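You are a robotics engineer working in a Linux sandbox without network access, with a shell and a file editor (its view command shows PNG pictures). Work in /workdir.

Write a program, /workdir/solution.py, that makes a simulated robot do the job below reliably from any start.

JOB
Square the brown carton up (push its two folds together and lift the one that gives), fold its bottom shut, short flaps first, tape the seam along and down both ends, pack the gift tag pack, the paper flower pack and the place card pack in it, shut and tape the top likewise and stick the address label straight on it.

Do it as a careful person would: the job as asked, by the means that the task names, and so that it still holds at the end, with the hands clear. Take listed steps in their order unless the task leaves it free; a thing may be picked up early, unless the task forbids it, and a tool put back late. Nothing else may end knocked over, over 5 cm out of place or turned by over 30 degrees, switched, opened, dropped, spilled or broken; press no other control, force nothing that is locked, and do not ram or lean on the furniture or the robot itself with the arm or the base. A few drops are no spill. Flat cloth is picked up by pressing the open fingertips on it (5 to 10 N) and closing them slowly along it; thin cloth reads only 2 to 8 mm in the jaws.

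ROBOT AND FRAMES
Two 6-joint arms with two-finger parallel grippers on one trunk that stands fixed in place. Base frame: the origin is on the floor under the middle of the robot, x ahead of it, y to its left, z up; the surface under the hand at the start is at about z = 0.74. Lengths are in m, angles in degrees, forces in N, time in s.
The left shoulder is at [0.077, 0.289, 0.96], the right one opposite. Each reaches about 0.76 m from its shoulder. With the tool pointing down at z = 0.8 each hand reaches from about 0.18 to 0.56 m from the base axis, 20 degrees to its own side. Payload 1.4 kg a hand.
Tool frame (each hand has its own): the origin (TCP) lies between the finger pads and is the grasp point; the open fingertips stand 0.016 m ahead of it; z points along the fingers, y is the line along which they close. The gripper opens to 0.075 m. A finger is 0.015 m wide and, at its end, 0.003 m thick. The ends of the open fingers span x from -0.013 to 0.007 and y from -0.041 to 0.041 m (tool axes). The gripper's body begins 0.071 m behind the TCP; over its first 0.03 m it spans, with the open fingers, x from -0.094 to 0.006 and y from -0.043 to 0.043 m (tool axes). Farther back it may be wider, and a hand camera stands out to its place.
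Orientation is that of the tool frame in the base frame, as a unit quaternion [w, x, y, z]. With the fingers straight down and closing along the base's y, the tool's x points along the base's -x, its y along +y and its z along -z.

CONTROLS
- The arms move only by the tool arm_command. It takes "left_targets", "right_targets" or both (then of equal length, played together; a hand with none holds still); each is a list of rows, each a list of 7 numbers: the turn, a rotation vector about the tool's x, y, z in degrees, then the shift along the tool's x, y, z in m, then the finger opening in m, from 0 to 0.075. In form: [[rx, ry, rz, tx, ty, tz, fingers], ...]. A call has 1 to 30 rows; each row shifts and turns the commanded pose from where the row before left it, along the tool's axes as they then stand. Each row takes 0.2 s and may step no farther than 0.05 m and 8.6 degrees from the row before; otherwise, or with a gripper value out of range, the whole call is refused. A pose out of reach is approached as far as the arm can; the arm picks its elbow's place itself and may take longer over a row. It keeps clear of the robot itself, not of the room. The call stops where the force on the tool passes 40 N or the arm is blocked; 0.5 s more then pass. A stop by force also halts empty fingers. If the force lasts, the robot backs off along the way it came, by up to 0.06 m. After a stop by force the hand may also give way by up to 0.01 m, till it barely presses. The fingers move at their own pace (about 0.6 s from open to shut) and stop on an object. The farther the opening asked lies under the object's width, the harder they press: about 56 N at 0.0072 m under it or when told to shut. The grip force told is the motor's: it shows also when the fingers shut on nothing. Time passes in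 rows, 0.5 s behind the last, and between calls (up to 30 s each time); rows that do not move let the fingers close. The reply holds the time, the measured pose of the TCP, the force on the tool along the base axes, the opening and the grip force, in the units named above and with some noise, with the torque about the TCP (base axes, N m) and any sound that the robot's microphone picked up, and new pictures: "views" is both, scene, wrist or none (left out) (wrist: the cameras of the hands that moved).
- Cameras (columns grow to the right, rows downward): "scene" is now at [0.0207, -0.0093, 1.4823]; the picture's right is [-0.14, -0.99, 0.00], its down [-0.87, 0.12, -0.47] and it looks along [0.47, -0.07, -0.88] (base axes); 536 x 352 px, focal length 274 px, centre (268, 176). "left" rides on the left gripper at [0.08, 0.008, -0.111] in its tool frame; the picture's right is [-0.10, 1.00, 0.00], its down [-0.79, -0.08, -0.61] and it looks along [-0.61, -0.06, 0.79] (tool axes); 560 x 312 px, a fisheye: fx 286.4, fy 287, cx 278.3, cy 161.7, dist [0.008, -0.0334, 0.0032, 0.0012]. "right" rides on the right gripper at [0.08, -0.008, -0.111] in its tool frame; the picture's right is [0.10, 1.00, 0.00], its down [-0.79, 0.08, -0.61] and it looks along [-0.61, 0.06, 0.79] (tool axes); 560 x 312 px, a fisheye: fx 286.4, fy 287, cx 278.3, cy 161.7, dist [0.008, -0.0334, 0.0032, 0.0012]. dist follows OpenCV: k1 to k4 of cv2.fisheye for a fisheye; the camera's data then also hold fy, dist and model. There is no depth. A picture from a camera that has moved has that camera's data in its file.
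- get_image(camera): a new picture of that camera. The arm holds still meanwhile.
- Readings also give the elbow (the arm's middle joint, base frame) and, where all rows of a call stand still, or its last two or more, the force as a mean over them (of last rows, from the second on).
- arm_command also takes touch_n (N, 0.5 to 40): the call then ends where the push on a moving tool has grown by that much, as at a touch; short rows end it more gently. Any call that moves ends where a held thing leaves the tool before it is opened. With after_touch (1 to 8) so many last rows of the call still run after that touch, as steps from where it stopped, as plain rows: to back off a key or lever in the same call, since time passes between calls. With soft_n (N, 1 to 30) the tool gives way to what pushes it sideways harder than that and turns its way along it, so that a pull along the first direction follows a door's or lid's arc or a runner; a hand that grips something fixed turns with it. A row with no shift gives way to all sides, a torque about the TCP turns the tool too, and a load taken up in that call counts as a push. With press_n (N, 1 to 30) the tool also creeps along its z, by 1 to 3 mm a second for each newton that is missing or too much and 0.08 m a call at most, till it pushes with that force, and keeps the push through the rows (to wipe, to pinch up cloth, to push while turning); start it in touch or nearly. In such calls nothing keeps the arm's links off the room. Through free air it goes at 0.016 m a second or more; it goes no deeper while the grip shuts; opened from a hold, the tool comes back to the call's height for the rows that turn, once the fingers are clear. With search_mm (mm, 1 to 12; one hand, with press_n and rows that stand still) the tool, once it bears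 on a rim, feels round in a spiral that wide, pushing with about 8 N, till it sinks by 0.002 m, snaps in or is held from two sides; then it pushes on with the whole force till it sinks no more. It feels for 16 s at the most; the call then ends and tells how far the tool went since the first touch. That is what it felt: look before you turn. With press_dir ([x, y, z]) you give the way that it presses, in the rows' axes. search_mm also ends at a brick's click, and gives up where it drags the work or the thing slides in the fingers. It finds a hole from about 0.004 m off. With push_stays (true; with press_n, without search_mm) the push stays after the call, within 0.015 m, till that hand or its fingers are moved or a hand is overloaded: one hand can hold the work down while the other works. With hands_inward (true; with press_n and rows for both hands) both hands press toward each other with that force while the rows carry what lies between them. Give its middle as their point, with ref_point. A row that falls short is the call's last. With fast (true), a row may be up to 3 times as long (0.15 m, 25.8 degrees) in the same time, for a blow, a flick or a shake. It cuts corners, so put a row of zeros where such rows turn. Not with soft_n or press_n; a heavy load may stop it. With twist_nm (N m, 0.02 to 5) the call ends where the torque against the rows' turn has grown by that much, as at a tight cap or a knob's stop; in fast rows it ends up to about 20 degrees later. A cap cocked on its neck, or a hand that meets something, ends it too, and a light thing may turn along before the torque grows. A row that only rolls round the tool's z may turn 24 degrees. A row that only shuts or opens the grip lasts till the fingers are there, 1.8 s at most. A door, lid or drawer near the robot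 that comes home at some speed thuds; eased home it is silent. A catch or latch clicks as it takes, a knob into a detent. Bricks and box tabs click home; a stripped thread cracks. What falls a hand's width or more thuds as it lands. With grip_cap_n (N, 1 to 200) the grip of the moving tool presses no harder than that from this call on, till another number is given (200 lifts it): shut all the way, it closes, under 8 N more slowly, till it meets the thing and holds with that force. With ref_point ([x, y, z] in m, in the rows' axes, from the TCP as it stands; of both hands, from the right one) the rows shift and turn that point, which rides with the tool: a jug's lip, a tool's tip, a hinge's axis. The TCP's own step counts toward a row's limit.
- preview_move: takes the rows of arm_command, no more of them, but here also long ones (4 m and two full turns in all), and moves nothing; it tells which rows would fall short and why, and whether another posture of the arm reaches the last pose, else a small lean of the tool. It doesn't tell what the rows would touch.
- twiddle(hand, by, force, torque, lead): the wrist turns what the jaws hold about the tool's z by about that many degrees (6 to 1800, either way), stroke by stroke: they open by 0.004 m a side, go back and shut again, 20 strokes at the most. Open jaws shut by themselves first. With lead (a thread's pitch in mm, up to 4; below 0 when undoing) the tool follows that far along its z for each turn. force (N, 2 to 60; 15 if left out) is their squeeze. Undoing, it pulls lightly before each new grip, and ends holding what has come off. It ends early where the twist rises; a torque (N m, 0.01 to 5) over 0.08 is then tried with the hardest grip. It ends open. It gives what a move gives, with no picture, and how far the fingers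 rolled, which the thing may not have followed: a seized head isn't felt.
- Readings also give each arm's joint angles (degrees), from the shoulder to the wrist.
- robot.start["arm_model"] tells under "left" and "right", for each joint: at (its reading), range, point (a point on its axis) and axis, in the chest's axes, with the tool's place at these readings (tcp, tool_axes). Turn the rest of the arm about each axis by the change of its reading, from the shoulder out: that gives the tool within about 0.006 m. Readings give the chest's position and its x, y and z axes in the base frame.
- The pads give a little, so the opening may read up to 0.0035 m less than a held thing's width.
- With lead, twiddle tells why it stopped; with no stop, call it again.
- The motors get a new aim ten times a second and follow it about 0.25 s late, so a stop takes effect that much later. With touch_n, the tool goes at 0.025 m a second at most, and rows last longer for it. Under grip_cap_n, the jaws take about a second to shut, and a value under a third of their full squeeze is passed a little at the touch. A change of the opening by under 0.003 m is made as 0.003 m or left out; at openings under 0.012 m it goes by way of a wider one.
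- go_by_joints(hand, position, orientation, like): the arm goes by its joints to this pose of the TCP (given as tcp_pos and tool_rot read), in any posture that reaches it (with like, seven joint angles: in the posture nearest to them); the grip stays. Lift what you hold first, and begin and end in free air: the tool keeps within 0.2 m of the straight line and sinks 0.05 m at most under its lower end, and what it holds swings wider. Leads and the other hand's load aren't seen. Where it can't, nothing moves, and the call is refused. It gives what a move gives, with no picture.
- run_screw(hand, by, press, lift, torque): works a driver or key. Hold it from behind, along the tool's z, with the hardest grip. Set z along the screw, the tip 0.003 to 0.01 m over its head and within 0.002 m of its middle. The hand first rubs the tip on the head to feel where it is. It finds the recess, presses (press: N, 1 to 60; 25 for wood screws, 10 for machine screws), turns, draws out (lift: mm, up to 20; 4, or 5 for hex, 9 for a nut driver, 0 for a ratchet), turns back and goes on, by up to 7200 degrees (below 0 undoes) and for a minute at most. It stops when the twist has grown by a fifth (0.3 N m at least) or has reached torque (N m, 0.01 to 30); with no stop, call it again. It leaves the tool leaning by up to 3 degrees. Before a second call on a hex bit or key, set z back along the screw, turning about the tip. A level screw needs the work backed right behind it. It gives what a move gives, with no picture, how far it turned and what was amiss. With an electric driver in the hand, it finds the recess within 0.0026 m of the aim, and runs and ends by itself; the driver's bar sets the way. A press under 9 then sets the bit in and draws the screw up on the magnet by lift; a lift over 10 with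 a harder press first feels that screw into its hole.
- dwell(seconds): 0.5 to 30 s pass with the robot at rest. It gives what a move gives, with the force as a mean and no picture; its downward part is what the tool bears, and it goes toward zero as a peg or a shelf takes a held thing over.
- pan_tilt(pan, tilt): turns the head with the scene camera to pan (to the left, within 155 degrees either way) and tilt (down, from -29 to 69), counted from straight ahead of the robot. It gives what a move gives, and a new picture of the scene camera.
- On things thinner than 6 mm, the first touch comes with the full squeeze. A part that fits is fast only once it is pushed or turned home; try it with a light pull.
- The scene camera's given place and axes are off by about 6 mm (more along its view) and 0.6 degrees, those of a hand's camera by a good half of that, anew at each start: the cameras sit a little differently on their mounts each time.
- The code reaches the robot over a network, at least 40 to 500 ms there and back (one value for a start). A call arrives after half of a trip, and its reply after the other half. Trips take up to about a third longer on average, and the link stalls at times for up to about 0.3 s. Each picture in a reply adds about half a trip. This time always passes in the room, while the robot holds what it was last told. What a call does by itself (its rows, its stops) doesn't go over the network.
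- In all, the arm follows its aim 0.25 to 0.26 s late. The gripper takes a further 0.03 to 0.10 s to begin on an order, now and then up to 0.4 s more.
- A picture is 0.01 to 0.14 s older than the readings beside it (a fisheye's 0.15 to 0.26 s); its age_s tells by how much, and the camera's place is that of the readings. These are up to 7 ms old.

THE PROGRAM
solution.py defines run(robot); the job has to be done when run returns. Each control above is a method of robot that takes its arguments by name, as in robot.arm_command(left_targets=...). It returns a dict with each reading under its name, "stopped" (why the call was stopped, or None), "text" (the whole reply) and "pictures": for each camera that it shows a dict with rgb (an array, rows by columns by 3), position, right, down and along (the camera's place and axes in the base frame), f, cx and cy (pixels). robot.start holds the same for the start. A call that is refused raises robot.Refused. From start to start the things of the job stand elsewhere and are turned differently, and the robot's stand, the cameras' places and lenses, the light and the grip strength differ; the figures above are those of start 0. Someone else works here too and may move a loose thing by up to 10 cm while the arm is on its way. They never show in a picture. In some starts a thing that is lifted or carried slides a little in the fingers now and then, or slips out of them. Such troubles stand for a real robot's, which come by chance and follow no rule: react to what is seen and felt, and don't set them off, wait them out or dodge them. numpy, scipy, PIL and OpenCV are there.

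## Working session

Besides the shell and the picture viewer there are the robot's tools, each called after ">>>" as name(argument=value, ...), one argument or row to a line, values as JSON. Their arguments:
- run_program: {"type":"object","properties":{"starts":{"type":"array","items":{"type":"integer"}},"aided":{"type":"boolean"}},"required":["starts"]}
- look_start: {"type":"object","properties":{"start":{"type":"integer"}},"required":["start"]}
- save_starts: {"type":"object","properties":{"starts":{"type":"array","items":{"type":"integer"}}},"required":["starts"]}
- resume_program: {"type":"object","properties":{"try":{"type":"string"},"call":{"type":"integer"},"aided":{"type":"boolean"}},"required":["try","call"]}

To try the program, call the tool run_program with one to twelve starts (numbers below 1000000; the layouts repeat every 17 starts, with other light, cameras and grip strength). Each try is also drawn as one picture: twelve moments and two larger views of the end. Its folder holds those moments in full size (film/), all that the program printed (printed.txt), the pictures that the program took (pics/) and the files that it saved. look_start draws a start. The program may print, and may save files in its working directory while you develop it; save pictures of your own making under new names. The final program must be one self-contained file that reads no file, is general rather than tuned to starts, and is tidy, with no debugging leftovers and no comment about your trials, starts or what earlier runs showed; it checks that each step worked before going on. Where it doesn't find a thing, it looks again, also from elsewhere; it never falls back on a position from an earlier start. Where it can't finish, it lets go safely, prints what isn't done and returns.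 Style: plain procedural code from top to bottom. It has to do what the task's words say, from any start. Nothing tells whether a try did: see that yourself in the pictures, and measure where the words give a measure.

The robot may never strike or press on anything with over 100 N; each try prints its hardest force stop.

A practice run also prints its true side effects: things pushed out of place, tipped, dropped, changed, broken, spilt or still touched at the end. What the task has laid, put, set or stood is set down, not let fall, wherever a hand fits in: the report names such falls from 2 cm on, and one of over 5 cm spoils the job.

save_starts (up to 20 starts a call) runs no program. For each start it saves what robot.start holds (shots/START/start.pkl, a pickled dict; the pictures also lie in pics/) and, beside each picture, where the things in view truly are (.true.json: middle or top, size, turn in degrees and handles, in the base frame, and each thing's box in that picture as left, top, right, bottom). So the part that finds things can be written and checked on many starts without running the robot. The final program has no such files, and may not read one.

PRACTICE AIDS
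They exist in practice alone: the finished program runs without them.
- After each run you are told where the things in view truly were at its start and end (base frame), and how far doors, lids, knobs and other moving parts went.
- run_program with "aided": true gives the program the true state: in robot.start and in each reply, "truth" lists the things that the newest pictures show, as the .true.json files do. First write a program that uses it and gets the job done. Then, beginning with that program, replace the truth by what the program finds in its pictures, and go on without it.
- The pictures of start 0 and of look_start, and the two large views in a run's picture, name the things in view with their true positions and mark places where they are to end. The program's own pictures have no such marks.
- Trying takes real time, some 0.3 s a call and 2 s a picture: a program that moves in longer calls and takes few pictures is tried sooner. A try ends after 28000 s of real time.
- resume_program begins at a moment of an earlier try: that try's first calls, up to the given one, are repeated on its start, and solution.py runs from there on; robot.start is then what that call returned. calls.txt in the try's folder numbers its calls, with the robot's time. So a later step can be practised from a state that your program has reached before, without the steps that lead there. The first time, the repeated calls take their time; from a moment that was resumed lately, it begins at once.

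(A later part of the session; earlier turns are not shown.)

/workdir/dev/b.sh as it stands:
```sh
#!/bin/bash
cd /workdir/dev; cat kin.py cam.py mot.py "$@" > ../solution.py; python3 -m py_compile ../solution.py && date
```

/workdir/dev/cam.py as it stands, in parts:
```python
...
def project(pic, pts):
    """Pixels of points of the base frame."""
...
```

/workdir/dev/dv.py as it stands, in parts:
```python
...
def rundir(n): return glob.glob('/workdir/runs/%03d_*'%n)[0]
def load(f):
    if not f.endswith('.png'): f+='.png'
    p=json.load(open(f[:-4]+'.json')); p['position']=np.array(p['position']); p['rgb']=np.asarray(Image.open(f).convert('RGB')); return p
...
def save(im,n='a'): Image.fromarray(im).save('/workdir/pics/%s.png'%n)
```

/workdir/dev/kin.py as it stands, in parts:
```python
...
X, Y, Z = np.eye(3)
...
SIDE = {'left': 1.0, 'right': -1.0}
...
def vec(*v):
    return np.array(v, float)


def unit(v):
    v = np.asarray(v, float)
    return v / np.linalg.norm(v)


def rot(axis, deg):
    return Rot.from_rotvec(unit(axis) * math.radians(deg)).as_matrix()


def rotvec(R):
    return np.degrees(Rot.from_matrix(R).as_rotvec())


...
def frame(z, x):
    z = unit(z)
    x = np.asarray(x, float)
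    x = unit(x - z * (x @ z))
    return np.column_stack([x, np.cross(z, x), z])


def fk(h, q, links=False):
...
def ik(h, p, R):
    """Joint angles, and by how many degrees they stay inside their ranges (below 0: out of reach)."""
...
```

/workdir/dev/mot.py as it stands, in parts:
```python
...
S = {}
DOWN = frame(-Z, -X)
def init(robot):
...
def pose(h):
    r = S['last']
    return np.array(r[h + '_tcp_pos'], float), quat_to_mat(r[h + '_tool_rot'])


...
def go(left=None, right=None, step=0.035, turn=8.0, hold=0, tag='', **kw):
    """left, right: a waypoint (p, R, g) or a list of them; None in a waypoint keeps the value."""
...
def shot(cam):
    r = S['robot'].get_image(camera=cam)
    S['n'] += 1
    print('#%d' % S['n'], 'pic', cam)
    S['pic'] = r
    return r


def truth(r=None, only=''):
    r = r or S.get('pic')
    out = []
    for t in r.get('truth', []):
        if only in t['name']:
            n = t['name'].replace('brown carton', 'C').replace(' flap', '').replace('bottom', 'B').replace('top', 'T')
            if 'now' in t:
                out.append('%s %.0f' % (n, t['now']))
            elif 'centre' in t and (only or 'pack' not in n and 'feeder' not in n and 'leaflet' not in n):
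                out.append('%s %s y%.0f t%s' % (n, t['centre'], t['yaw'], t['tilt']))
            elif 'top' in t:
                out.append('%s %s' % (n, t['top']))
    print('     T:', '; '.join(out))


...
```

View /workdir/pics/a.png

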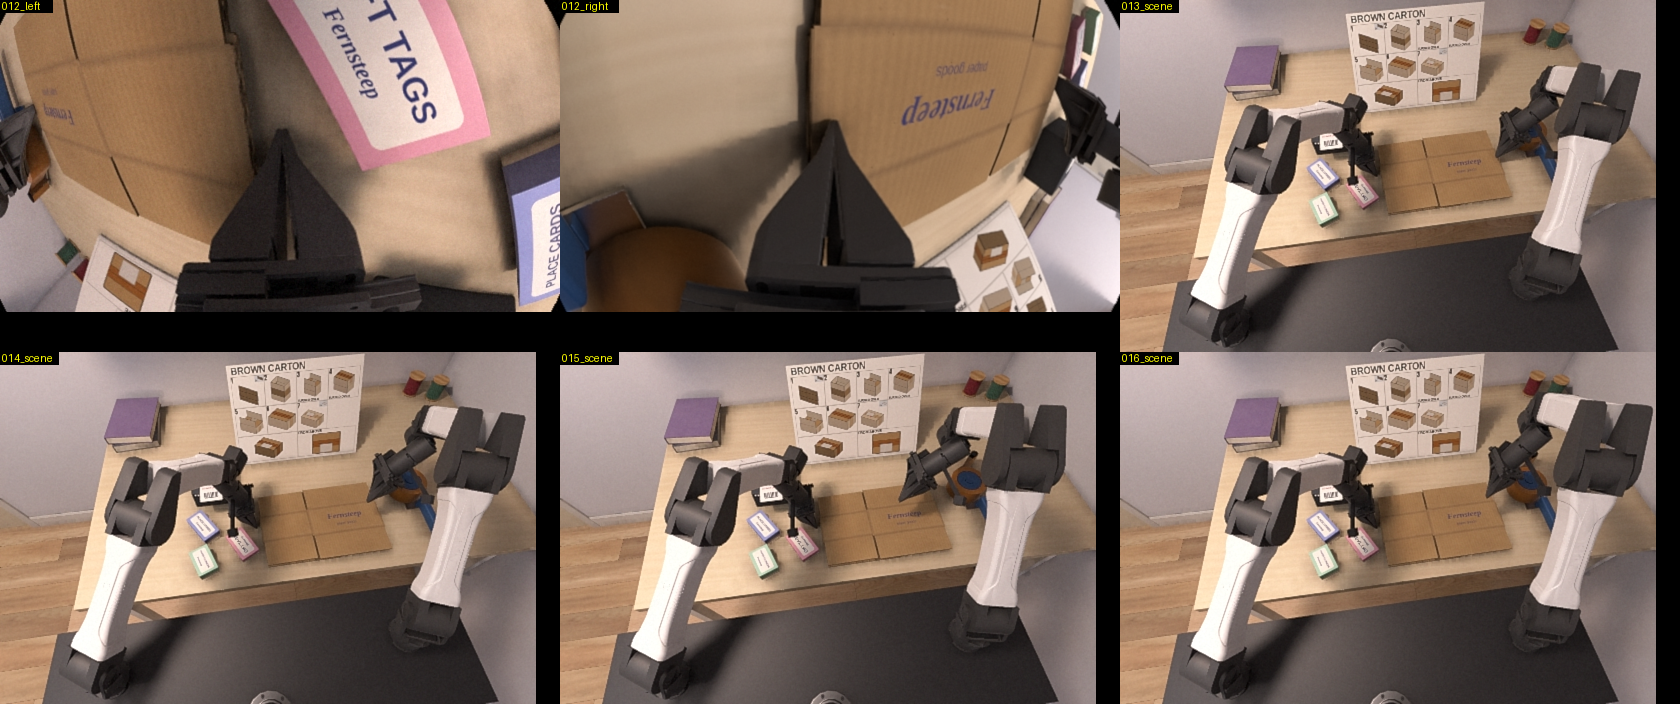

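```bash
cd /workdir/dev; cat > e5.py <<'E'
def run(robot):
    init(robot)
    Rl = rot(X, -50) @ rot(Z, -90) @ DOWN
    go(left=([0.36, 0.10, 0.90], Rl, 0.075), right=([0.36, -0.16, 0.84], DOWN, 0.075), hold=2)
    Rl = rot(X, -62) @ rot(Z, -90) @ DOWN
    go(left=([0.39, 0.05, 0.84], Rl, 0.075), hold=2)
    for a, g in ((0, 0.075), (0, 0.0), (90, 0.0), (90, 0.075), (-90, 0.075), (-90, 0.0)):
        go(right=([0.36 + 0.03 * (a != 0), -0.16, 0.82], rot(Z, a) @ DOWN, g), hold=3)
        r = shot('left')
        pickle.dump((pose('right'), pose('left'), r['pictures']['left']), open('g%d_%d.pkl' % (a, g * 1000), 'wb'))
    shot('scene')
import pickle
E
./b.sh e5.py; python3 - <<'E'
exec(open('/workdir/dev/kin.py').read())
D=frame(-Z,-X)
for p,a in (([0.36, 0.10, 0.90],-50),([0.39, 0.05, 0.84],-62)): print(ik('left',np.array(p),rot(X, a) @ rot(Z, -90) @ D))
for a in (0,90,-90): print(ik('right',vec(0.39,-0.16,0.82),rot(Z, a) @ D))
E
```

```text
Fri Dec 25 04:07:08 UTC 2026
(array([ 18.56140843,   9.47435898, 120.26251578,  29.48838153,
        43.43147356, -62.41776459]), np.float64(33.431473561840704))
(array([ 20.54020904,  25.62630531, 123.42096827,  -2.46731121,
        34.22703632, -51.40666855]), np.float64(24.22703631699136))
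(array([20.52246036, 35.74411159, 94.82737421, 49.4285142 , 90.        ,
       20.52246036]), np.float64(31.571485799747222))
(array([ 29.14297798,  31.6081473 , 101.68587584,  46.70597685,
        90.        , -60.85702202]), np.float64(34.2940231453548))
(array([ 16.2201937 ,  25.26916491, 111.72451327,  43.00632182,
        90.        , 106.2201937 ]), np.float64(5.779806304397226))
```

>>> run_program(
  starts=[0],
)

```text
start 0: the program ran to its end; ended at 22 s after 15 calls; force stops 0; side effects: none; picture: runs/008_start0/film.png
truly, at the start (base frame, m): brown carton middle [0.417, -0.15, 0.742], turned -90.0 degrees; gift tag pack middle [0.37, 0.026, 0.752], turned 28.0 degrees; brown carton inside top [0.377, -0.15, 0.818], turned -90.0 degrees; paper flower pack middle [0.328, 0.137, 0.757], turned -158.0 degrees; place card pack middle [0.443, 0.137, 0.755], turned -147.0 degrees; address label middle [0.544, 0.1, 0.815], turned -90.0 degrees; brown carton front bottom flap middle [0.333, -0.15, 0.742], turned to 0.0 degrees (shut 90.0, open 0.0); brown carton left bottom flap middle [0.337, -0.115, 0.748], turned to 0.0 degrees (shut 90.0, open 0.0); brown carton back bottom flap middle [0.333, -0.3, 0.751], turned to 0.0 degrees (shut 90.0, open 0.0); brown carton left wall middle [0.417, -0.115, 0.748], turned to 2.0 degrees (shut 90.0, open 0.0); brown carton back wall middle [0.417, -0.3, 0.751], turned to 178.0 degrees (shut 90.0, open 0.0); brown carton front top flap middle [0.501, -0.15, 0.742], turned to 0.0 degrees (shut 90.0, open 0.0); brown carton left top flap middle [0.497, -0.115, 0.748], turned to 0.0 degrees (shut 90.0, open 0.0); brown carton back top flap middle [0.501, -0.3, 0.751], turned to 0.0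 degrees (shut 90.0, open 0.0); label feeder middle [0.577, 0.1, 0.777], turned -90.0 degrees; blue tape gun middle [0.457, -0.515, 0.769], turned 0.0 degrees
truly, at the end (base frame, m): brown carton middle [0.417, -0.15, 0.742], turned -90.0 degrees; gift tag pack middle [0.37, 0.026, 0.752], turned 28.0 degrees; brown carton inside top [0.377, -0.15, 0.818], turned -90.0 degrees; paper flower pack middle [0.328, 0.137, 0.757], turned -158.0 degrees; place card pack middle [0.443, 0.137, 0.755], turned -147.0 degrees; address label middle [0.544, 0.1, 0.815], turned -90.0 degrees; brown carton left wall middle [0.417, -0.115, 0.748], turned to 2.0 degrees (shut 90.0, open 0.0); brown carton front bottom flap middle [0.333, -0.15, 0.742], turned to 0.0 degrees (shut 90.0, open 0.0); brown carton left bottom flap middle [0.337, -0.115, 0.748], turned to 0.0 degrees (shut 90.0, open 0.0); brown carton front top flap middle [0.501, -0.15, 0.742], turned to 0.0 degrees (shut 90.0, open 0.0); brown carton left top flap middle [0.497, -0.115, 0.748], turned to 0.0 degrees (shut 90.0, open 0.0); brown carton back wall middle [0.417, -0.3, 0.751], turned to 178.0 degrees (shut 90.0, open 0.0); brown carton back bottom flap middle [0.333, -0.3, 0.751], turned to 0.0 degrees (shut 90.0, open 0.0); brown carton back top flap middle [0.501, -0.3, 0.751], turned to 0.0 degrees (shut 90.0, open 0.0); label feeder middle [0.577, 0.1, 0.777], turned -90.0 degrees; blue tape gun middle [0.457, -0.515, 0.769], turned 0.0 degrees
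truly, parts that move: brown carton front bottom flap turns from 90 (shut) to 0 (open) degrees: 0 at the start, 0 to 0 on the way, 0 at the end; brown carton left bottom flap turns from 90 (shut) to 0 (open) degrees: 0 at the start, 0 to 0 on the way, 0 at the end; brown carton back bottom flap turns from 90 (shut) to 0 (open) degrees: 0 at the start, 0 to 0 on the way, 0 at the end; brown carton left wall turns from 90 (shut) to 0 (open) degrees: 2 at the start, 2 to 2 on the way, 2 at the end; brown carton back wall turns from 90 (shut) to 0 (open) degrees: 178 at the start, 178 to 178 on the way, 178 at the end; brown carton front top flap turns from 90 (shut) to 0 (open) degrees: 0 at the start, 0 to 0 on the way, 0 at the end; brown carton left top flap turns from 90 (shut) to 0 (open) degrees: 0 at the start, 0 to 0 on the way, 0 at the end; brown carton back top flap turns from 90 (shut) to 0 (open) degrees: 0 at the start, 0 to 0 on the way, 0 at the end
#1 t4  l [0.36 0.1  0.9 ] e [0. 0. 0.] [ 0. -0.  0.] F [-1.5, -0.4, 0.2] g 0.075 0.1
#1 t4  r [ 0.36 -0.16  0.84] e [0. 0. 0.] [ 0. -0.  0.] F [-0.4, -1.3, 0.7] g 0.075 0.0
#2 t5  l [0.391 0.053 0.84 ] e [ 1.  3. -0.] [ 0. -0. -0.] F [-1.6, 0.9, -0.4] g 0.075 0.1
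#3 t6  r [ 0.361 -0.16   0.822] e [ 1. -1.  2.] [ 0. -0.  0.] F [0.3, 0.3, 1.3] g 0.075 0.0
#4 pic left
#5 t8  r [ 0.361 -0.161  0.821] e [ 1. -1.  1.] [0. 0. 0.] F [-0.6, -0.7, -0.2] g 0.0 43.1
#6 pic left
#7 t12  r [ 0.39  -0.161  0.819] e [-0. -1. -1.] [-0.  0. -0.] F [1.9, 0.4, -0.9] g 0.0 43.3
#8 pic left
#9 t14  r [ 0.39 -0.16  0.82] e [ 1. -0. -0.] [-0.  0.  0.] F [0.0, -0.6, 0.6] g 0.075 0.1
#10 pic left
#11 t20  r [ 0.39  -0.16   0.819] e [ 1. -0. -1.] [-0.  1. -0.] F [2.0, 0.5, -0.7] g 0.075 0.1
#12 pic left
#13 t22  r [ 0.39  -0.16   0.819] e [ 0. -0. -1.] [-0.  0. -0.] F [-0.7, -0.5, 0.2] g 0.0 40.6
#14 pic left
#15 pic scene
```

```bash
cd /workdir/dev; ./v.py last 3 1 :
```

```text
/workdir/runs/008_start0 7 (1680, 1056)
```

View /workdir/pics/a.png

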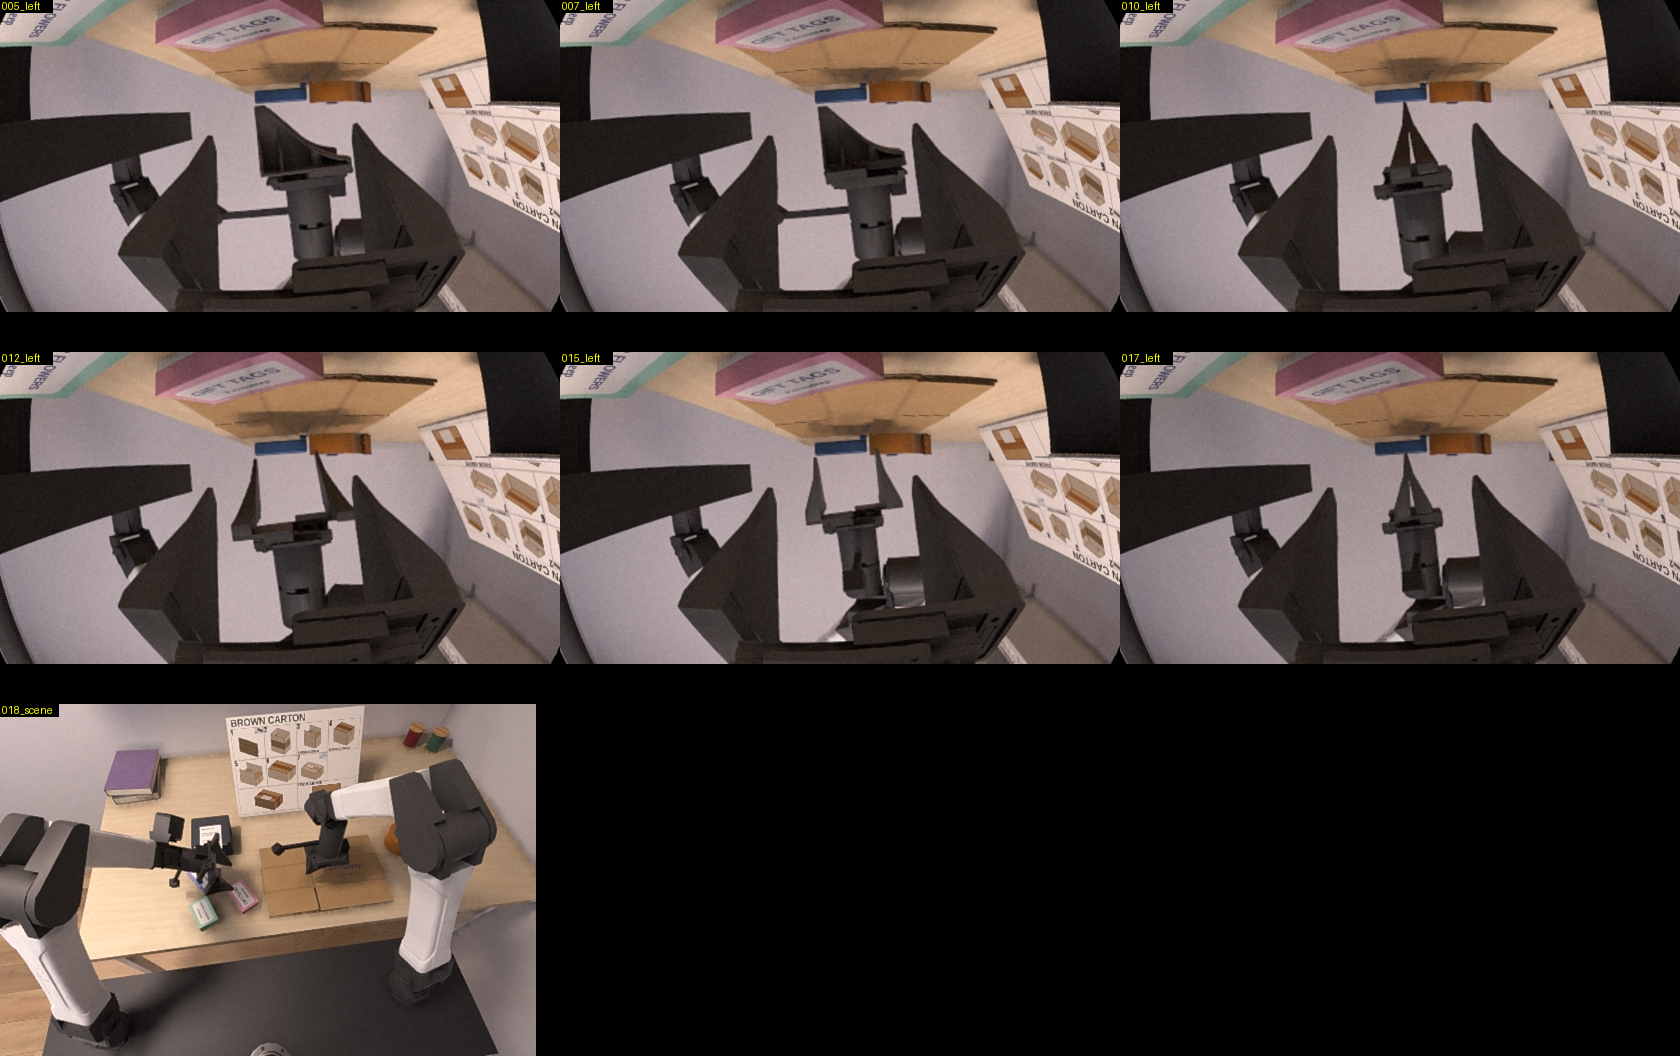

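```bash
cd /workdir/dev; python3 - <<'E'
exec(open('/workdir/dev/dv.py').read())
out=[]
for f,ax,off in (('g0_0',0,0.0),('g-90_0',1,0.0),('g-90_75',1,0.0),('g90_75',1,-0.06)):
    (p,R),_,pic=pickle.load(open(rundir(8)+'/'+f+'.pkl','rb'))
    res=0.0005
    a0,a1=(-0.12,0.12) if ax==0 else (-0.085,0.085)
    a=np.arange(a0,a1,res); z=np.arange(-0.26,0.04,res)
    A,Zz=np.meshgrid(a,z)
    L=np.zeros(A.shape+(3,)); L[...,ax]=A; L[...,2]=Zz; L[...,1-ax]=off
    uv=project(pic,p+L@R.T).astype(np.float32)
    im=cv2.remap(pic['rgb'],uv[...,0],uv[...,1],cv2.INTER_CUBIC); im=(np.clip(im/255.,0,1)**0.5*255).astype('uint8')
    for aa in np.arange(-0.12,0.121,0.02):
        for zz in np.arange(-0.26,0.04,0.02):
            cv2.circle(im,(int(round((aa-a0)/res)),int(round((zz+0.26)/res))),2 if abs(aa)+abs(zz)>1e-6 else 5,(0,255,0),-1)
    out.append(im)
save(np.hstack(out))
E
```

```text
(no output)
```

View /workdir/pics/a.png

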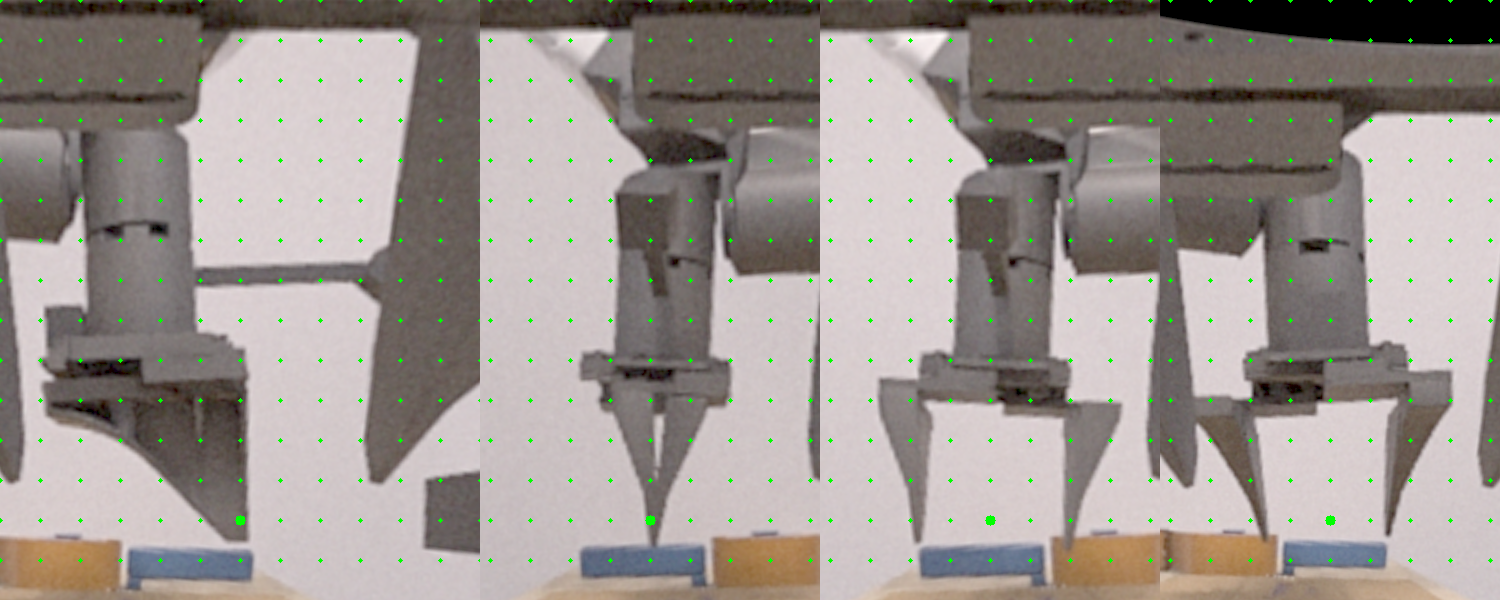

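```bash
cd /workdir/dev
cat > geo.py <<'E'
exec(open('/workdir/dev/dv.py').read())
from scipy.spatial import ConvexHull, cKDTree
DOWN = frame(-Z, -X)
def boxpts(lo,hi): return np.array([[x,y,z] for x in (lo[0],hi[0]) for y in (lo[1],hi[1]) for z in (lo[2],hi[2])],float)
def cyl(a,b,r,n=10):
    a=np.asarray(a,float); b=np.asarray(b,float); F=frame(b-a,[0.31,0.57,0.76]); t=np.arange(n)*2*np.pi/n
    c=r*(np.outer(np.cos(t),F[:,0])+np.outer(np.sin(t),F[:,1])); return np.vstack([a+c,b+c])
def hand_parts(h,g):
    P={}
    for s in (1,-1):
        f=[]
        for z,x0,t in ((0.016,-0.009,0.003),(-0.035,-0.058,0.014),(-0.065,-0.06,0.024)):
            for x in (x0,0.006):
                for y in (0,t): f.append((x,s*(g/2+y),z))
        P['f%+d'%s]=np.array(f)
        P['fb%+d'%s]=np.array([(x,s*(g/2+y),z) for x,z in ((-0.058,-0.035),(-0.095,-0.052),(-0.095,-0.07),(-0.058,-0.07)) for y in (0,0.022 if z<-0.05 else 0.014)])
    P['body']=boxpts((-0.095,-0.043,-0.095),(0.005,0.043,-0.068))
    P['motor']=cyl((-0.045,0,-0.09),(-0.045,0,-0.195),0.029)
    P['boom']=cyl((-0.02,0,-0.122),(0.08,0.008*SIDE[h],-0.122),0.005,4)
    P['cam']=boxpts((0.07,0.008*SIDE[h]-0.015,-0.138),(0.105,0.008*SIDE[h]+0.015,-0.104))
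    return P
def arm(h,p,R,g=0.0):
    P={h[0]+':'+k:v@R.T+p for k,v in hand_parts(h,g).items()}
    q,m=ik(h,p,R); _,_,(sh,el,w4,w5)=fk(h,q,True)
    A=rot(Z,-SIDE[h]*q[0]); up=A@rot(Y,q[1]+q[2]+q[3])@-X; n=A@Y; fu=A@rot(Y,q[1]+q[2])@-X
    P[h[0]+':m5']=cyl(w5+up*0.03,w5+up*0.10,0.031); P[h[0]+':m4']=cyl(w4-n*0.04,w4+n*0.04,0.033)
    P[h[0]+':l4']=cyl(w4,w5+up*0.05,0.022)
    P[h[0]+':fore']=cyl(el+fu*0.06,w4,0.032); P[h[0]+':upper']=cyl(sh,el,0.04); P[h[0]+':elb']=cyl(el-n*0.05+fu*0.02,el+n*0.05+fu*0.02,0.06)
    return P
def gun(o,G):
    """o: roller centre, G: gun axes"""
    P={'roller':cyl((0,0,-0.025),(0,0,0.025),0.0125),'roll':cyl((-0.108,0.0575,-0.025),(-0.108,0.0575,0.025),0.055,16),'handle':boxpts((-0.295,0.021,-0.016),(-0.175,0.045,0.016)),
       'blade':boxpts((-0.022,0.012,-0.025),(-0.011,0.023,0.025)),'plate':np.array([(x,y,z) for x,y in ((0,-0.005),(0,0.02),(-0.1,0.07),(-0.19,0.06),(-0.19,0.025)) for z in (-0.029,-0.026)])}
    return {'g:'+k:v@G.T+o for k,v in P.items()}
def carton(o,C,th=90,B=(0,0,0,0),T=(0,0,0,0)):
    """o centre of box; C columns: length (to the left wall), width (front->back wall), height (bottom->top). flap angles: front, left, back, right"""
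    L,W,H,t,fl=0.22,0.15,0.091,0.003,0.074
    d=vec(-math.cos(math.radians(th)),math.sin(math.radians(th)),0)*W
    c=[vec(-L/2,-W/2,0),vec(L/2,-W/2,0)]; c+=[c[1]+d,c[0]+d]
    P={}
    for k,n in enumerate('flbr'):
        a,b=c[k],c[(k+1)%4]; e=unit(b-a); inn=np.cross(Z,e)
        P['c:'+n]=np.array([p+inn*w+Z*z for p in (a,b) for w in (0,t) for z in (-H/2,H/2)])
        for s,A,nm in ((-1,B,'B'),(1,T,'T')):
            an=math.radians(A[k]); f=Z*s*math.cos(an)+inn*math.sin(an); nn=inn*math.cos(an)-Z*s*math.sin(an)
            P['c:'+n+nm]=np.array([p+Z*s*(H/2-0.003*(k%2))+f*u+nn*w for p in (a+e*0.003,b-e*0.003) for w in (0,t) for u in (0,fl)])
    return {k:v@C.T+o for k,v in P.items()}
def obox(name,c,size,yaw):
    s=np.array(size)/2; return {name:boxpts(-s,s)@rot(Z,yaw).T+np.array(c)}
def scene(s,withgun=True):
    P={}
    T={}
    for f in glob.glob('/workdir/shots/%d/pics/*.true.json'%s):
        for t in json.load(open(f))['things']: T[t['name']]=t
    for n,t in T.items():
        if 'pack' in n or 'feeder' in n or 'leaflet' in n: P.update(obox('o:'+n[:6],t['centre'],t['size'],t['yaw']))
        if 'gun' in n and withgun: G=rot(Z,t['yaw']); P.update(gun(np.array(t['centre'])+G@vec(0.141,-0.05,0),G))
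    return P
def _samp(v):
    H=ConvexHull(v); pts=[v]
    for s in H.simplices:
        for a,b in ((0,1),(1,2),(0,2)):
            n=int(np.linalg.norm(v[s[a]]-v[s[b]])/0.006)+1
            pts.append(v[s[a]]+np.linspace(0,1,n+1)[:,None]*(v[s[b]]-v[s[a]]))
    return np.vstack(pts),H.equations
def clash(A,B,tol=0.005):
    out=[]
    SA={k:None for k in A}; SB={k:None for k in B}
    for a,va in A.items():
        for b,vb in B.items():
            if (va.min(0)-tol>vb.max(0)).any() or (vb.min(0)-tol>va.max(0)).any(): continue
            if SA[a] is None: SA[a]=_samp(va)
            if SB[b] is None: SB[b]=_samp(vb)
            d=min((SA[a][0]@SB[b][1][:,:3].T+SB[b][1][:,3]).max(1).min(),(SB[b][0]@SA[a][1][:,:3].T+SA[a][1][:,3]).max(1).min())
            if d<tol: out.append('%s-%s %.0f'%(a,b,d*1000))
    return out
def lowest(A):
    k=min(A,key=lambda k:A[k][:,2].min()); return k,round(float(A[k][:,2].min()-0.74)*1000)
COL={'l':(90,200,90),'r':(220,90,90),'c':(210,170,110),'g':(90,120,230),'o':(170,170,170)}
def draw(P,view,centre=(0.38,-0.15,0.85),size=420,scale=700):
    F={'top':np.array([-Y,-X,-Z]),'back':np.array([-Y,-Z,X]),'right':np.array([X,-Z,Y])}[view] if isinstance(view,str) else None
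    if F is None:
        a=unit(view); r=unit(np.cross(a,Z)); F=np.array([r,np.cross(a,r),a])
    im=np.full((size,size,3),255,np.uint8); zb=np.full((size,size),9.0,np.float32)
    P=dict(P); P['t:']=boxpts((0.27,-0.8,0.72),(0.9,0.45,0.74))
    gy,gx=np.mgrid[:size,:size]
    for k,v in P.items():
        c=(v-centre)@F.T; uv=c[:,:2]*scale+size/2; H=ConvexHull(c)
        for s,e in zip(H.simplices,H.equations):
            if e[2]>-1e-4: continue
            m=np.zeros((size,size),np.uint8); cv2.fillConvexPoly(m,np.round(uv[s]).astype(np.int32),1); m=m>0
            d=np.clip(-(e[0]*(gx[m]-size/2)/scale+e[1]*(gy[m]-size/2)/scale+e[3])/e[2],c[s,2].min(),c[s,2].max())
            ok=d<zb[m]; idx=(gy[m][ok],gx[m][ok]); zb[idx]=d[ok]
            im[idx]=np.array(COL.get(k[0],(240,230,210)))*(0.65+0.35*abs(e[:3]@unit([0.3,0.5,0.8])))
    ed=np.abs(cv2.Laplacian(zb,cv2.CV_32F))>0.004; im[ed]=im[ed]//2
    return im
def show(Ps,views=('top','back','right'),**kw):
    if isinstance(Ps,dict): Ps=[Ps]
    save(np.vstack([np.hstack([draw(P,v,**kw) for v in views]) for P in Ps]))
E
cat > e4.py <<'E'
def tipat(p, R):
    return np.asarray(p, float) - R[:, 2] * 0.016


def run(robot):
    init(robot)
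    RL = rot(X, -20) @ rot(Y, -20) @ DOWN
    RR = rot(X, 18) @ rot(Y, -20) @ DOWN
    x = 0.417
    go(left=(tipat([x, -0.028, 0.80], RL), RL, 0.0), right=(tipat([x, -0.423, 0.82], RR), RR, 0.0))
    for z in (0.755, 0.745, 0.738):
        go(left=(tipat([x, -0.028, z], RL), RL, 0.0), right=(tipat([x, -0.423, z], RR), RR, 0.0), step=0.015, hold=1, tag='z%.3f' % z)
    go(left=(tipat([x, -0.040, 0.738], RL), RL), right=(tipat([x, -0.397, 0.738], RR), RR), step=0.006, views='wrist')
    p0 = S['cmd']['right'][0]
    for angs in ((5, 10, 15, 20), (30, 40, 50), (60, 70, 80, 90)):
        way = []
        for a in angs:
            t = math.radians(a)
            way.append((p0 + vec(0, 0.15 * (1 - math.cos(t)), 0.15 * math.sin(t) * 0.9), rot(X, a * 0.2) @ RR))
        Rl = rot(X, -a * 0.17) @ RL
        go(left=(tipat([x, -0.040, 0.739], Rl), Rl), right=way, step=0.01, views='scene')
        truth(S['last'], 'wall')
    go(right=(S['cmd']['right'][0] + vec(0, -0.08, 0), None), step=0.01, views='scene')
    truth(S['last'], 'wall')
E
./b.sh e4.py; python3 - <<'E'
exec(open('/workdir/dev/geo.py').read())
def tipat(p, R): return np.asarray(p, float) - R[:, 2] * 0.016
RL = rot(X, -20) @ rot(Y, -20) @ DOWN; RR = rot(X, 18) @ rot(Y, -20) @ DOWN
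sc=scene(0); C=np.column_stack([Y,Z,X])
Ps=[]
for th,Rl,pr,Rr in ((2,RL,[.417,-.423,.74],RR),(90,rot(X,-15)@RL,[.417,-.263,.875],rot(X,18)@RR)):
    A={**arm('left',tipat([.417,-.035,.74],Rl),Rl),**arm('right',tipat(pr,Rr),Rr)}; c=carton(vec(.417,-.15,.815),C,th)
    print(clash(A,{**sc,**c})); Ps.append({**A,**sc,**c})
show(Ps)
E
```

```text
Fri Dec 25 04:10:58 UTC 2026
['l:f+1-c:f 4', 'l:f+1-c:l 4', 'l:f-1-c:f 1', 'l:f-1-c:l 1']
['l:f+1-o:gift t 5', 'l:f+1-c:f 4', 'l:f+1-c:l 4', 'l:f-1-c:f 1', 'l:f-1-c:l 1', 'r:f+1-c:b 3', 'r:f+1-c:r -1', 'r:f-1-c:r 2']
```

View /workdir/pics/a.png

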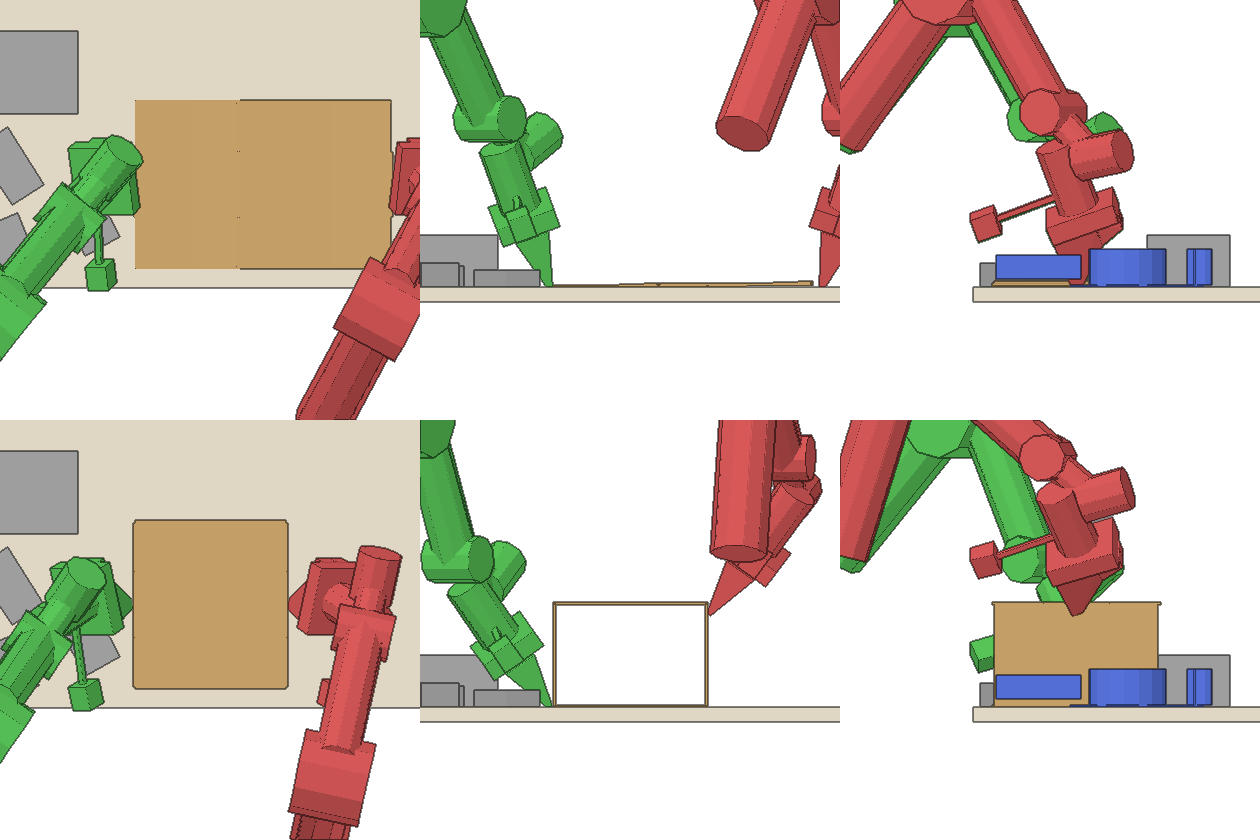

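>>> run_program(
  starts=[0],
  aided=true,
)

```text
start 0: the program ran to its end; ended at 16 s after 9 calls; force stops 1, the hardest at 42 N; side effects: none; picture: runs/009_start0/film.png
truly, at the start (base frame, m): brown carton middle [0.417, -0.15, 0.742], turned -90.0 degrees; gift tag pack middle [0.37, 0.026, 0.752], turned 28.0 degrees; brown carton inside top [0.377, -0.15, 0.818], turned -90.0 degrees; paper flower pack middle [0.328, 0.137, 0.757], turned -158.0 degrees; place card pack middle [0.443, 0.137, 0.755], turned -147.0 degrees; address label middle [0.544, 0.1, 0.815], turned -90.0 degrees; brown carton front bottom flap middle [0.333, -0.15, 0.742], turned to 0.0 degrees (shut 90.0, open 0.0); brown carton left bottom flap middle [0.337, -0.115, 0.748], turned to 0.0 degrees (shut 90.0, open 0.0); brown carton back bottom flap middle [0.333, -0.3, 0.751], turned to 0.0 degrees (shut 90.0, open 0.0); brown carton left wall middle [0.417, -0.115, 0.748], turned to 2.0 degrees (shut 90.0, open 0.0); brown carton back wall middle [0.417, -0.3, 0.751], turned to 178.0 degrees (shut 90.0, open 0.0); brown carton front top flap middle [0.501, -0.15, 0.742], turned to 0.0 degrees (shut 90.0, open 0.0); brown carton left top flap middle [0.497, -0.115, 0.748], turned to 0.0 degrees (shut 90.0, open 0.0); brown carton back top flap middle [0.501, -0.3, 0.751], turned to 0.0 degrees (shut 90.0, open 0.0); label feeder middle [0.577, 0.1, 0.777], turned -90.0 degrees; blue tape gun middle [0.457, -0.515, 0.769], turned 0.0 degrees
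truly, at the end (base frame, m): brown carton middle [0.429, -0.143, 0.742], turned -85.0 degrees; gift tag pack middle [0.37, 0.026, 0.752], turned 28.0 degrees; brown carton inside top [0.389, -0.147, 0.818], turned -85.0 degrees; paper flower pack middle [0.328, 0.137, 0.757], turned -158.0 degrees; place card pack middle [0.443, 0.137, 0.755], turned -147.0 degrees; address label middle [0.544, 0.1, 0.815], turned -90.0 degrees; brown carton left wall middle [0.425, -0.108, 0.749], turned to 2.7 degrees (shut 90.0, open 0.0); blue tape gun middle [0.457, -0.515, 0.769], turned 0.0 degrees; brown carton left bottom flap middle [0.346, -0.115, 0.749], turned to -0.0 degrees (shut 90.0, open 0.0); brown carton left top flap middle [0.505, -0.1, 0.749], turned to 0.0 degrees (shut 90.0, open 0.0); brown carton front bottom flap middle [0.345, -0.151, 0.742], turned to 0.5 degrees (shut 90.0, open 0.0); brown carton front top flap middle [0.512, -0.135, 0.742], turned to 0.3 degrees (shut 90.0, open 0.0); brown carton right wall middle [0.446, -0.327, 0.745], turned to 2.7 degrees (shut 90.0, open 0.0); brown carton right bottom flap middle [0.367, -0.335, 0.745], turned to 0.1 degrees (shut 90.0, open 0.0); brown carton back wall middle [0.443, -0.292, 0.753], turned to 177.3 degrees (shut 90.0, open 0.0); brown carton right top flap middle [0.526, -0.319, 0.745], turned to 0.1 degrees (shut 90.0, open 0.0)
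truly, parts that move: brown carton front bottom flap turns from 90 (shut) to 0 (open) degrees: 0 at the start, 0 to 0.5 on the way, 0.5 at the end; brown carton left bottom flap turns from 90 (shut) to 0 (open) degrees: 0 at the start, 0 to 0 on the way, -0 at the end; brown carton back bottom flap turns from 90 (shut) to 0 (open) degrees: 0 at the start, 0 to 0.1 on the way, 0.1 at the end; brown carton left wall turns from 90 (shut) to 0 (open) degrees: 2 at the start, 2 to 2.7 on the way, 2.7 at the end; brown carton back wall turns from 90 (shut) to 0 (open) degrees: 178 at the start, 177.3 to 178 on the way, 177.3 at the end; brown carton front top flap turns from 90 (shut) to 0 (open) degrees: 0 at the start, 0 to 0.3 on the way, 0.3 at the end; brown carton left top flap turns from 90 (shut) to 0 (open) degrees: 0 at the start, 0 to 0 on the way, 0 at the end; brown carton back top flap turns from 90 (shut) to 0 (open) degrees: 0 at the start, 0 to 0 on the way, 0 at the end
#1 t2  l [ 0.411 -0.022  0.814] e [-1.  0. -1.] [ 0.  0. -0.] F [-1.5, 1.4, 1.1] g 0.0 43.0
#1 t2  r [ 0.409 -0.429  0.832] e [-2. -1. -2.] [ 0. -0. -0.] F [-3.3, 3.0, 1.2] g 0.0 43.0
#2 t4 z0.755 l [ 0.411 -0.022  0.77 ] e [-0.  1.  1.] [-0.  0.  0.] F [0.2, -0.4, 1.0] g 0.0 43.4
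#2 t4 z0.755 r [ 0.411 -0.429  0.769] e [-1. -1. -0.] [-0. -0.  0.] F [-2.1, 2.3, 1.7] g 0.0 43.0
#3 t5 z0.745 l [ 0.411 -0.022  0.762] e [-0.  1.  2.] [-0.  0. -0.] F [-3.7, 3.0, 7.3] g 0.0 43.6
#3 t5 z0.745 r [ 0.411 -0.428  0.76 ] e [-0. -1.  1.] [-0. -0. -0.] F [-1.0, 1.1, 1.1] g 0.0 42.7
#4 t6 z0.738 l [ 0.41  -0.022  0.759] e [-1.  1.  7.] [-0.  1. -0.] F [-4.0, 7.4, 18.8] g 0.0 42.9
#4 t6 z0.738 r [ 0.411 -0.428  0.756] e [-1. -0.  4.] [ 0.  0. -0.] F [-3.0, -1.9, 11.0] g 0.0 42.8
#5 t8  l [ 0.409 -0.025  0.759] e [-2. 10.  7.] [ 2.  1. -0.] F [-5.3, 13.4, 24.4] g 0.0 42.8
#5 t8  r [ 0.412 -0.423  0.757] e [  0. -21.   5.] [-5.  0. -0.] F [-4.3, -11.7, 19.0] g 0.0 43.1
#6 t10  l [ 0.409 -0.024  0.759] e [-2. 10.  6.] [ 2.  1. -0.] F [-2.2, 11.6, 24.5] g 0.0 42.8
#6 t10  r [ 0.415 -0.403  0.796] e [  3. -10.  -2.] [-3. -1.  0.] F [-1.1, 0.4, 0.9] g 0.0 42.4
     T: C left wall 2; C right wall 2; C back wall 178
#7 t12  l [ 0.409 -0.022  0.758] e [-3. 11.  6.] [ 2.  1. -0.] F [-5.4, 18.1, 30.6] g 0.0 42.9
#7 t12  r [ 0.429 -0.387  0.85 ] e [ 18. -39.  -5.] [-11.  -4.   0.] F [-1.9, -10.0, 2.1] g 0.0 42.9
     T: C left wall 2; C right wall 2; C back wall 178
#8 t14  l [ 0.409 -0.022  0.761] e [-2.  9. 10.] [ 5.  2. -1.] F [-0.2, 4.1, 8.3] g 0.0 0.1
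#8 t14  r [ 0.437 -0.39   0.855] e [  25. -138.  -32.] [-21.  -7.   0.] F [-4.0, 1.0, 0.1] g 0.0 43.2
     stopped in row 3 (left hand): the force on the tool passed its limit at 42 N (the readings are from after the stop); the commanded pose is now the measured one
     T: C left wall 3; C right wall 3; C back wall 177
#9 t16  r [ 0.433 -0.464  0.854] e [-4.  6. -1.] [ 2.  1. -1.] F [-2.0, 2.0, 0.0] g 0.0 43.0
     T: C left wall 3; C right wall 3; C back wall 177
```

```bash
cd /workdir/dev; ./v.py last 3 1 :
```

```text
/workdir/runs/009_start0 6 (1680, 704)
```

View /workdir/pics/a.png

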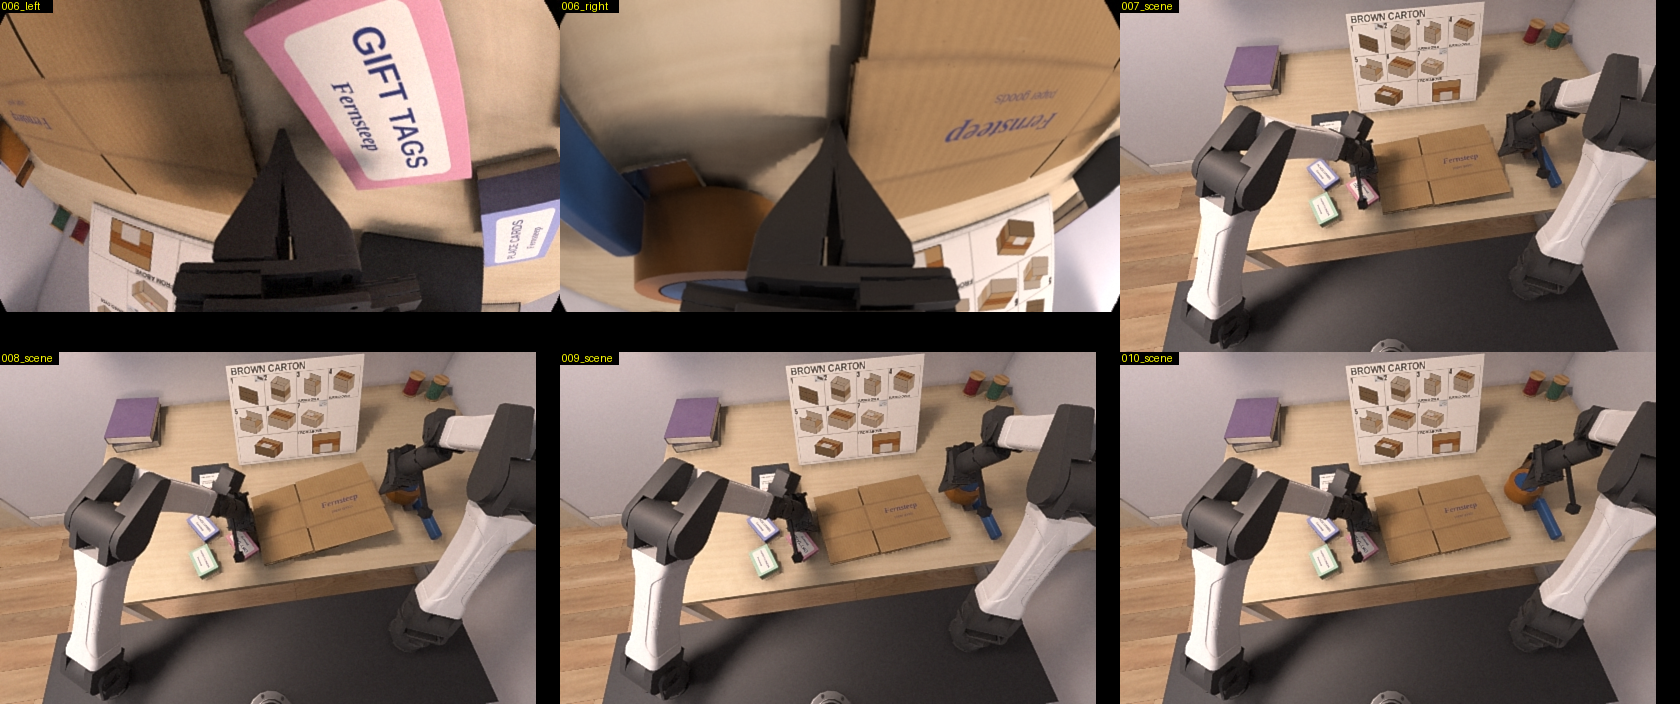

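```bash
cd /workdir/dev; cat >> kin.py <<'E'


def jacobian(h, q):
    p, R = fk(h, q)
    J = np.zeros((6, 6))
    for i in range(6):
        p1, R1 = fk(h, q + np.eye(6)[i] * 0.01)
        J[:3, i] = (p1 - p) / math.radians(0.01)
        J[3:, i] = rotvec(R1 @ R.T) / 0.01
    return J


KP = np.array([80., 80., 80., 10., 10., 10.])


def loaded(h, p, R, f, at=None):
    """The pose to command so that the hand, held at p and R, pushes with force f at point at."""
    q, _ = ik(h, p, R)
    f = np.asarray(f, float)
    m = np.zeros(3) if at is None else np.cross(at - p, f)
    return fk(h, q + np.degrees(jacobian(h, q).T @ np.concatenate([f, m]) / KP))
E
python3 - <<'E'
import re
s=open('/workdir/dev/mot.py').read()
s=s.replace("""    if odd:
""","""    log('go', tag, {h: cur[h] for h in ways}, r)
    if odd:
""")
s=s.replace("""    S['pic'] = r
    return r
""","""    S['pic'] = r
    log('pic', cam, None, r)
    return r


def log(kind, tag, cmd, r):
    import pickle
    with open('log.pkl', 'ab') as f:
        pickle.dump((S['n'], kind, tag, cmd, {k: v for k, v in r.items() if k != 'pictures'}, {c: {a: b for a, b in p.items() if a != 'rgb'} for c, p in r.get('pictures', {}).items()}), f)


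def tipat(p, R):
    return np.asarray(p, float) - R[:, 2] * 0.016


def push(h, tip, R, f, g=None):
    return (*loaded(h, tipat(tip, R), R, f, np.asarray(tip, float)), g)
""")
open('/workdir/dev/mot.py','w').write(s)
E
cat >> dv.py <<'E'
def readlog(n):
    f=open((rundir(n) if isinstance(n,int) else n)+'/log.pkl','rb'); L=[]
    while True:
        try: L.append(pickle.load(f))
        except EOFError: return L
E
cat > e4.py <<'E'
def run(robot):
    init(robot)
    RL = rot(X, -20) @ rot(Y, -20) @ DOWN
    RR = rot(X, 18) @ rot(Y, -20) @ DOWN
    x = 0.417
    go(left=(tipat([x, -0.032, 0.80], RL), RL, 0.0), right=(tipat([x, -0.420, 0.82], RR), RR, 0.0))
    go(left=(tipat([x, -0.032, 0.75], RL), RL, 0.0), right=(tipat([x, -0.420, 0.75], RR), RR, 0.0), step=0.02)
    go(left=push('left', [x, -0.033, 0.745], RL, [0, -3, -10]), right=push('right', [x, -0.418, 0.742], RR, [0, 0, -3]), step=0.01)
    go(right=push('right', [x, -0.408, 0.742], RR, [0, 6, -1]), step=0.01, views='wrist')
    R2 = rot(X, 45) @ rot(Y, -15) @ DOWN
    go(right=push('right', [x, -0.403, 0.78], rot(X, 10) @ RR, [0, 8, -0.5]), step=0.01, views='both')
    for f in (12, 16, 20, 24, 28):
        go(left=push('left', [x, -0.033, 0.745], RL, [0, -f * 0.5, -12]), right=push('right', [x, -0.403, 0.785], R2, [0, f, -f * 0.12]), step=0.01, hold=2, views='scene', tag='f%d' % f)
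        truth(S['last'], 'wall')
E
./b.sh e4.py
```

```text
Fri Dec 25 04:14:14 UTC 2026
```

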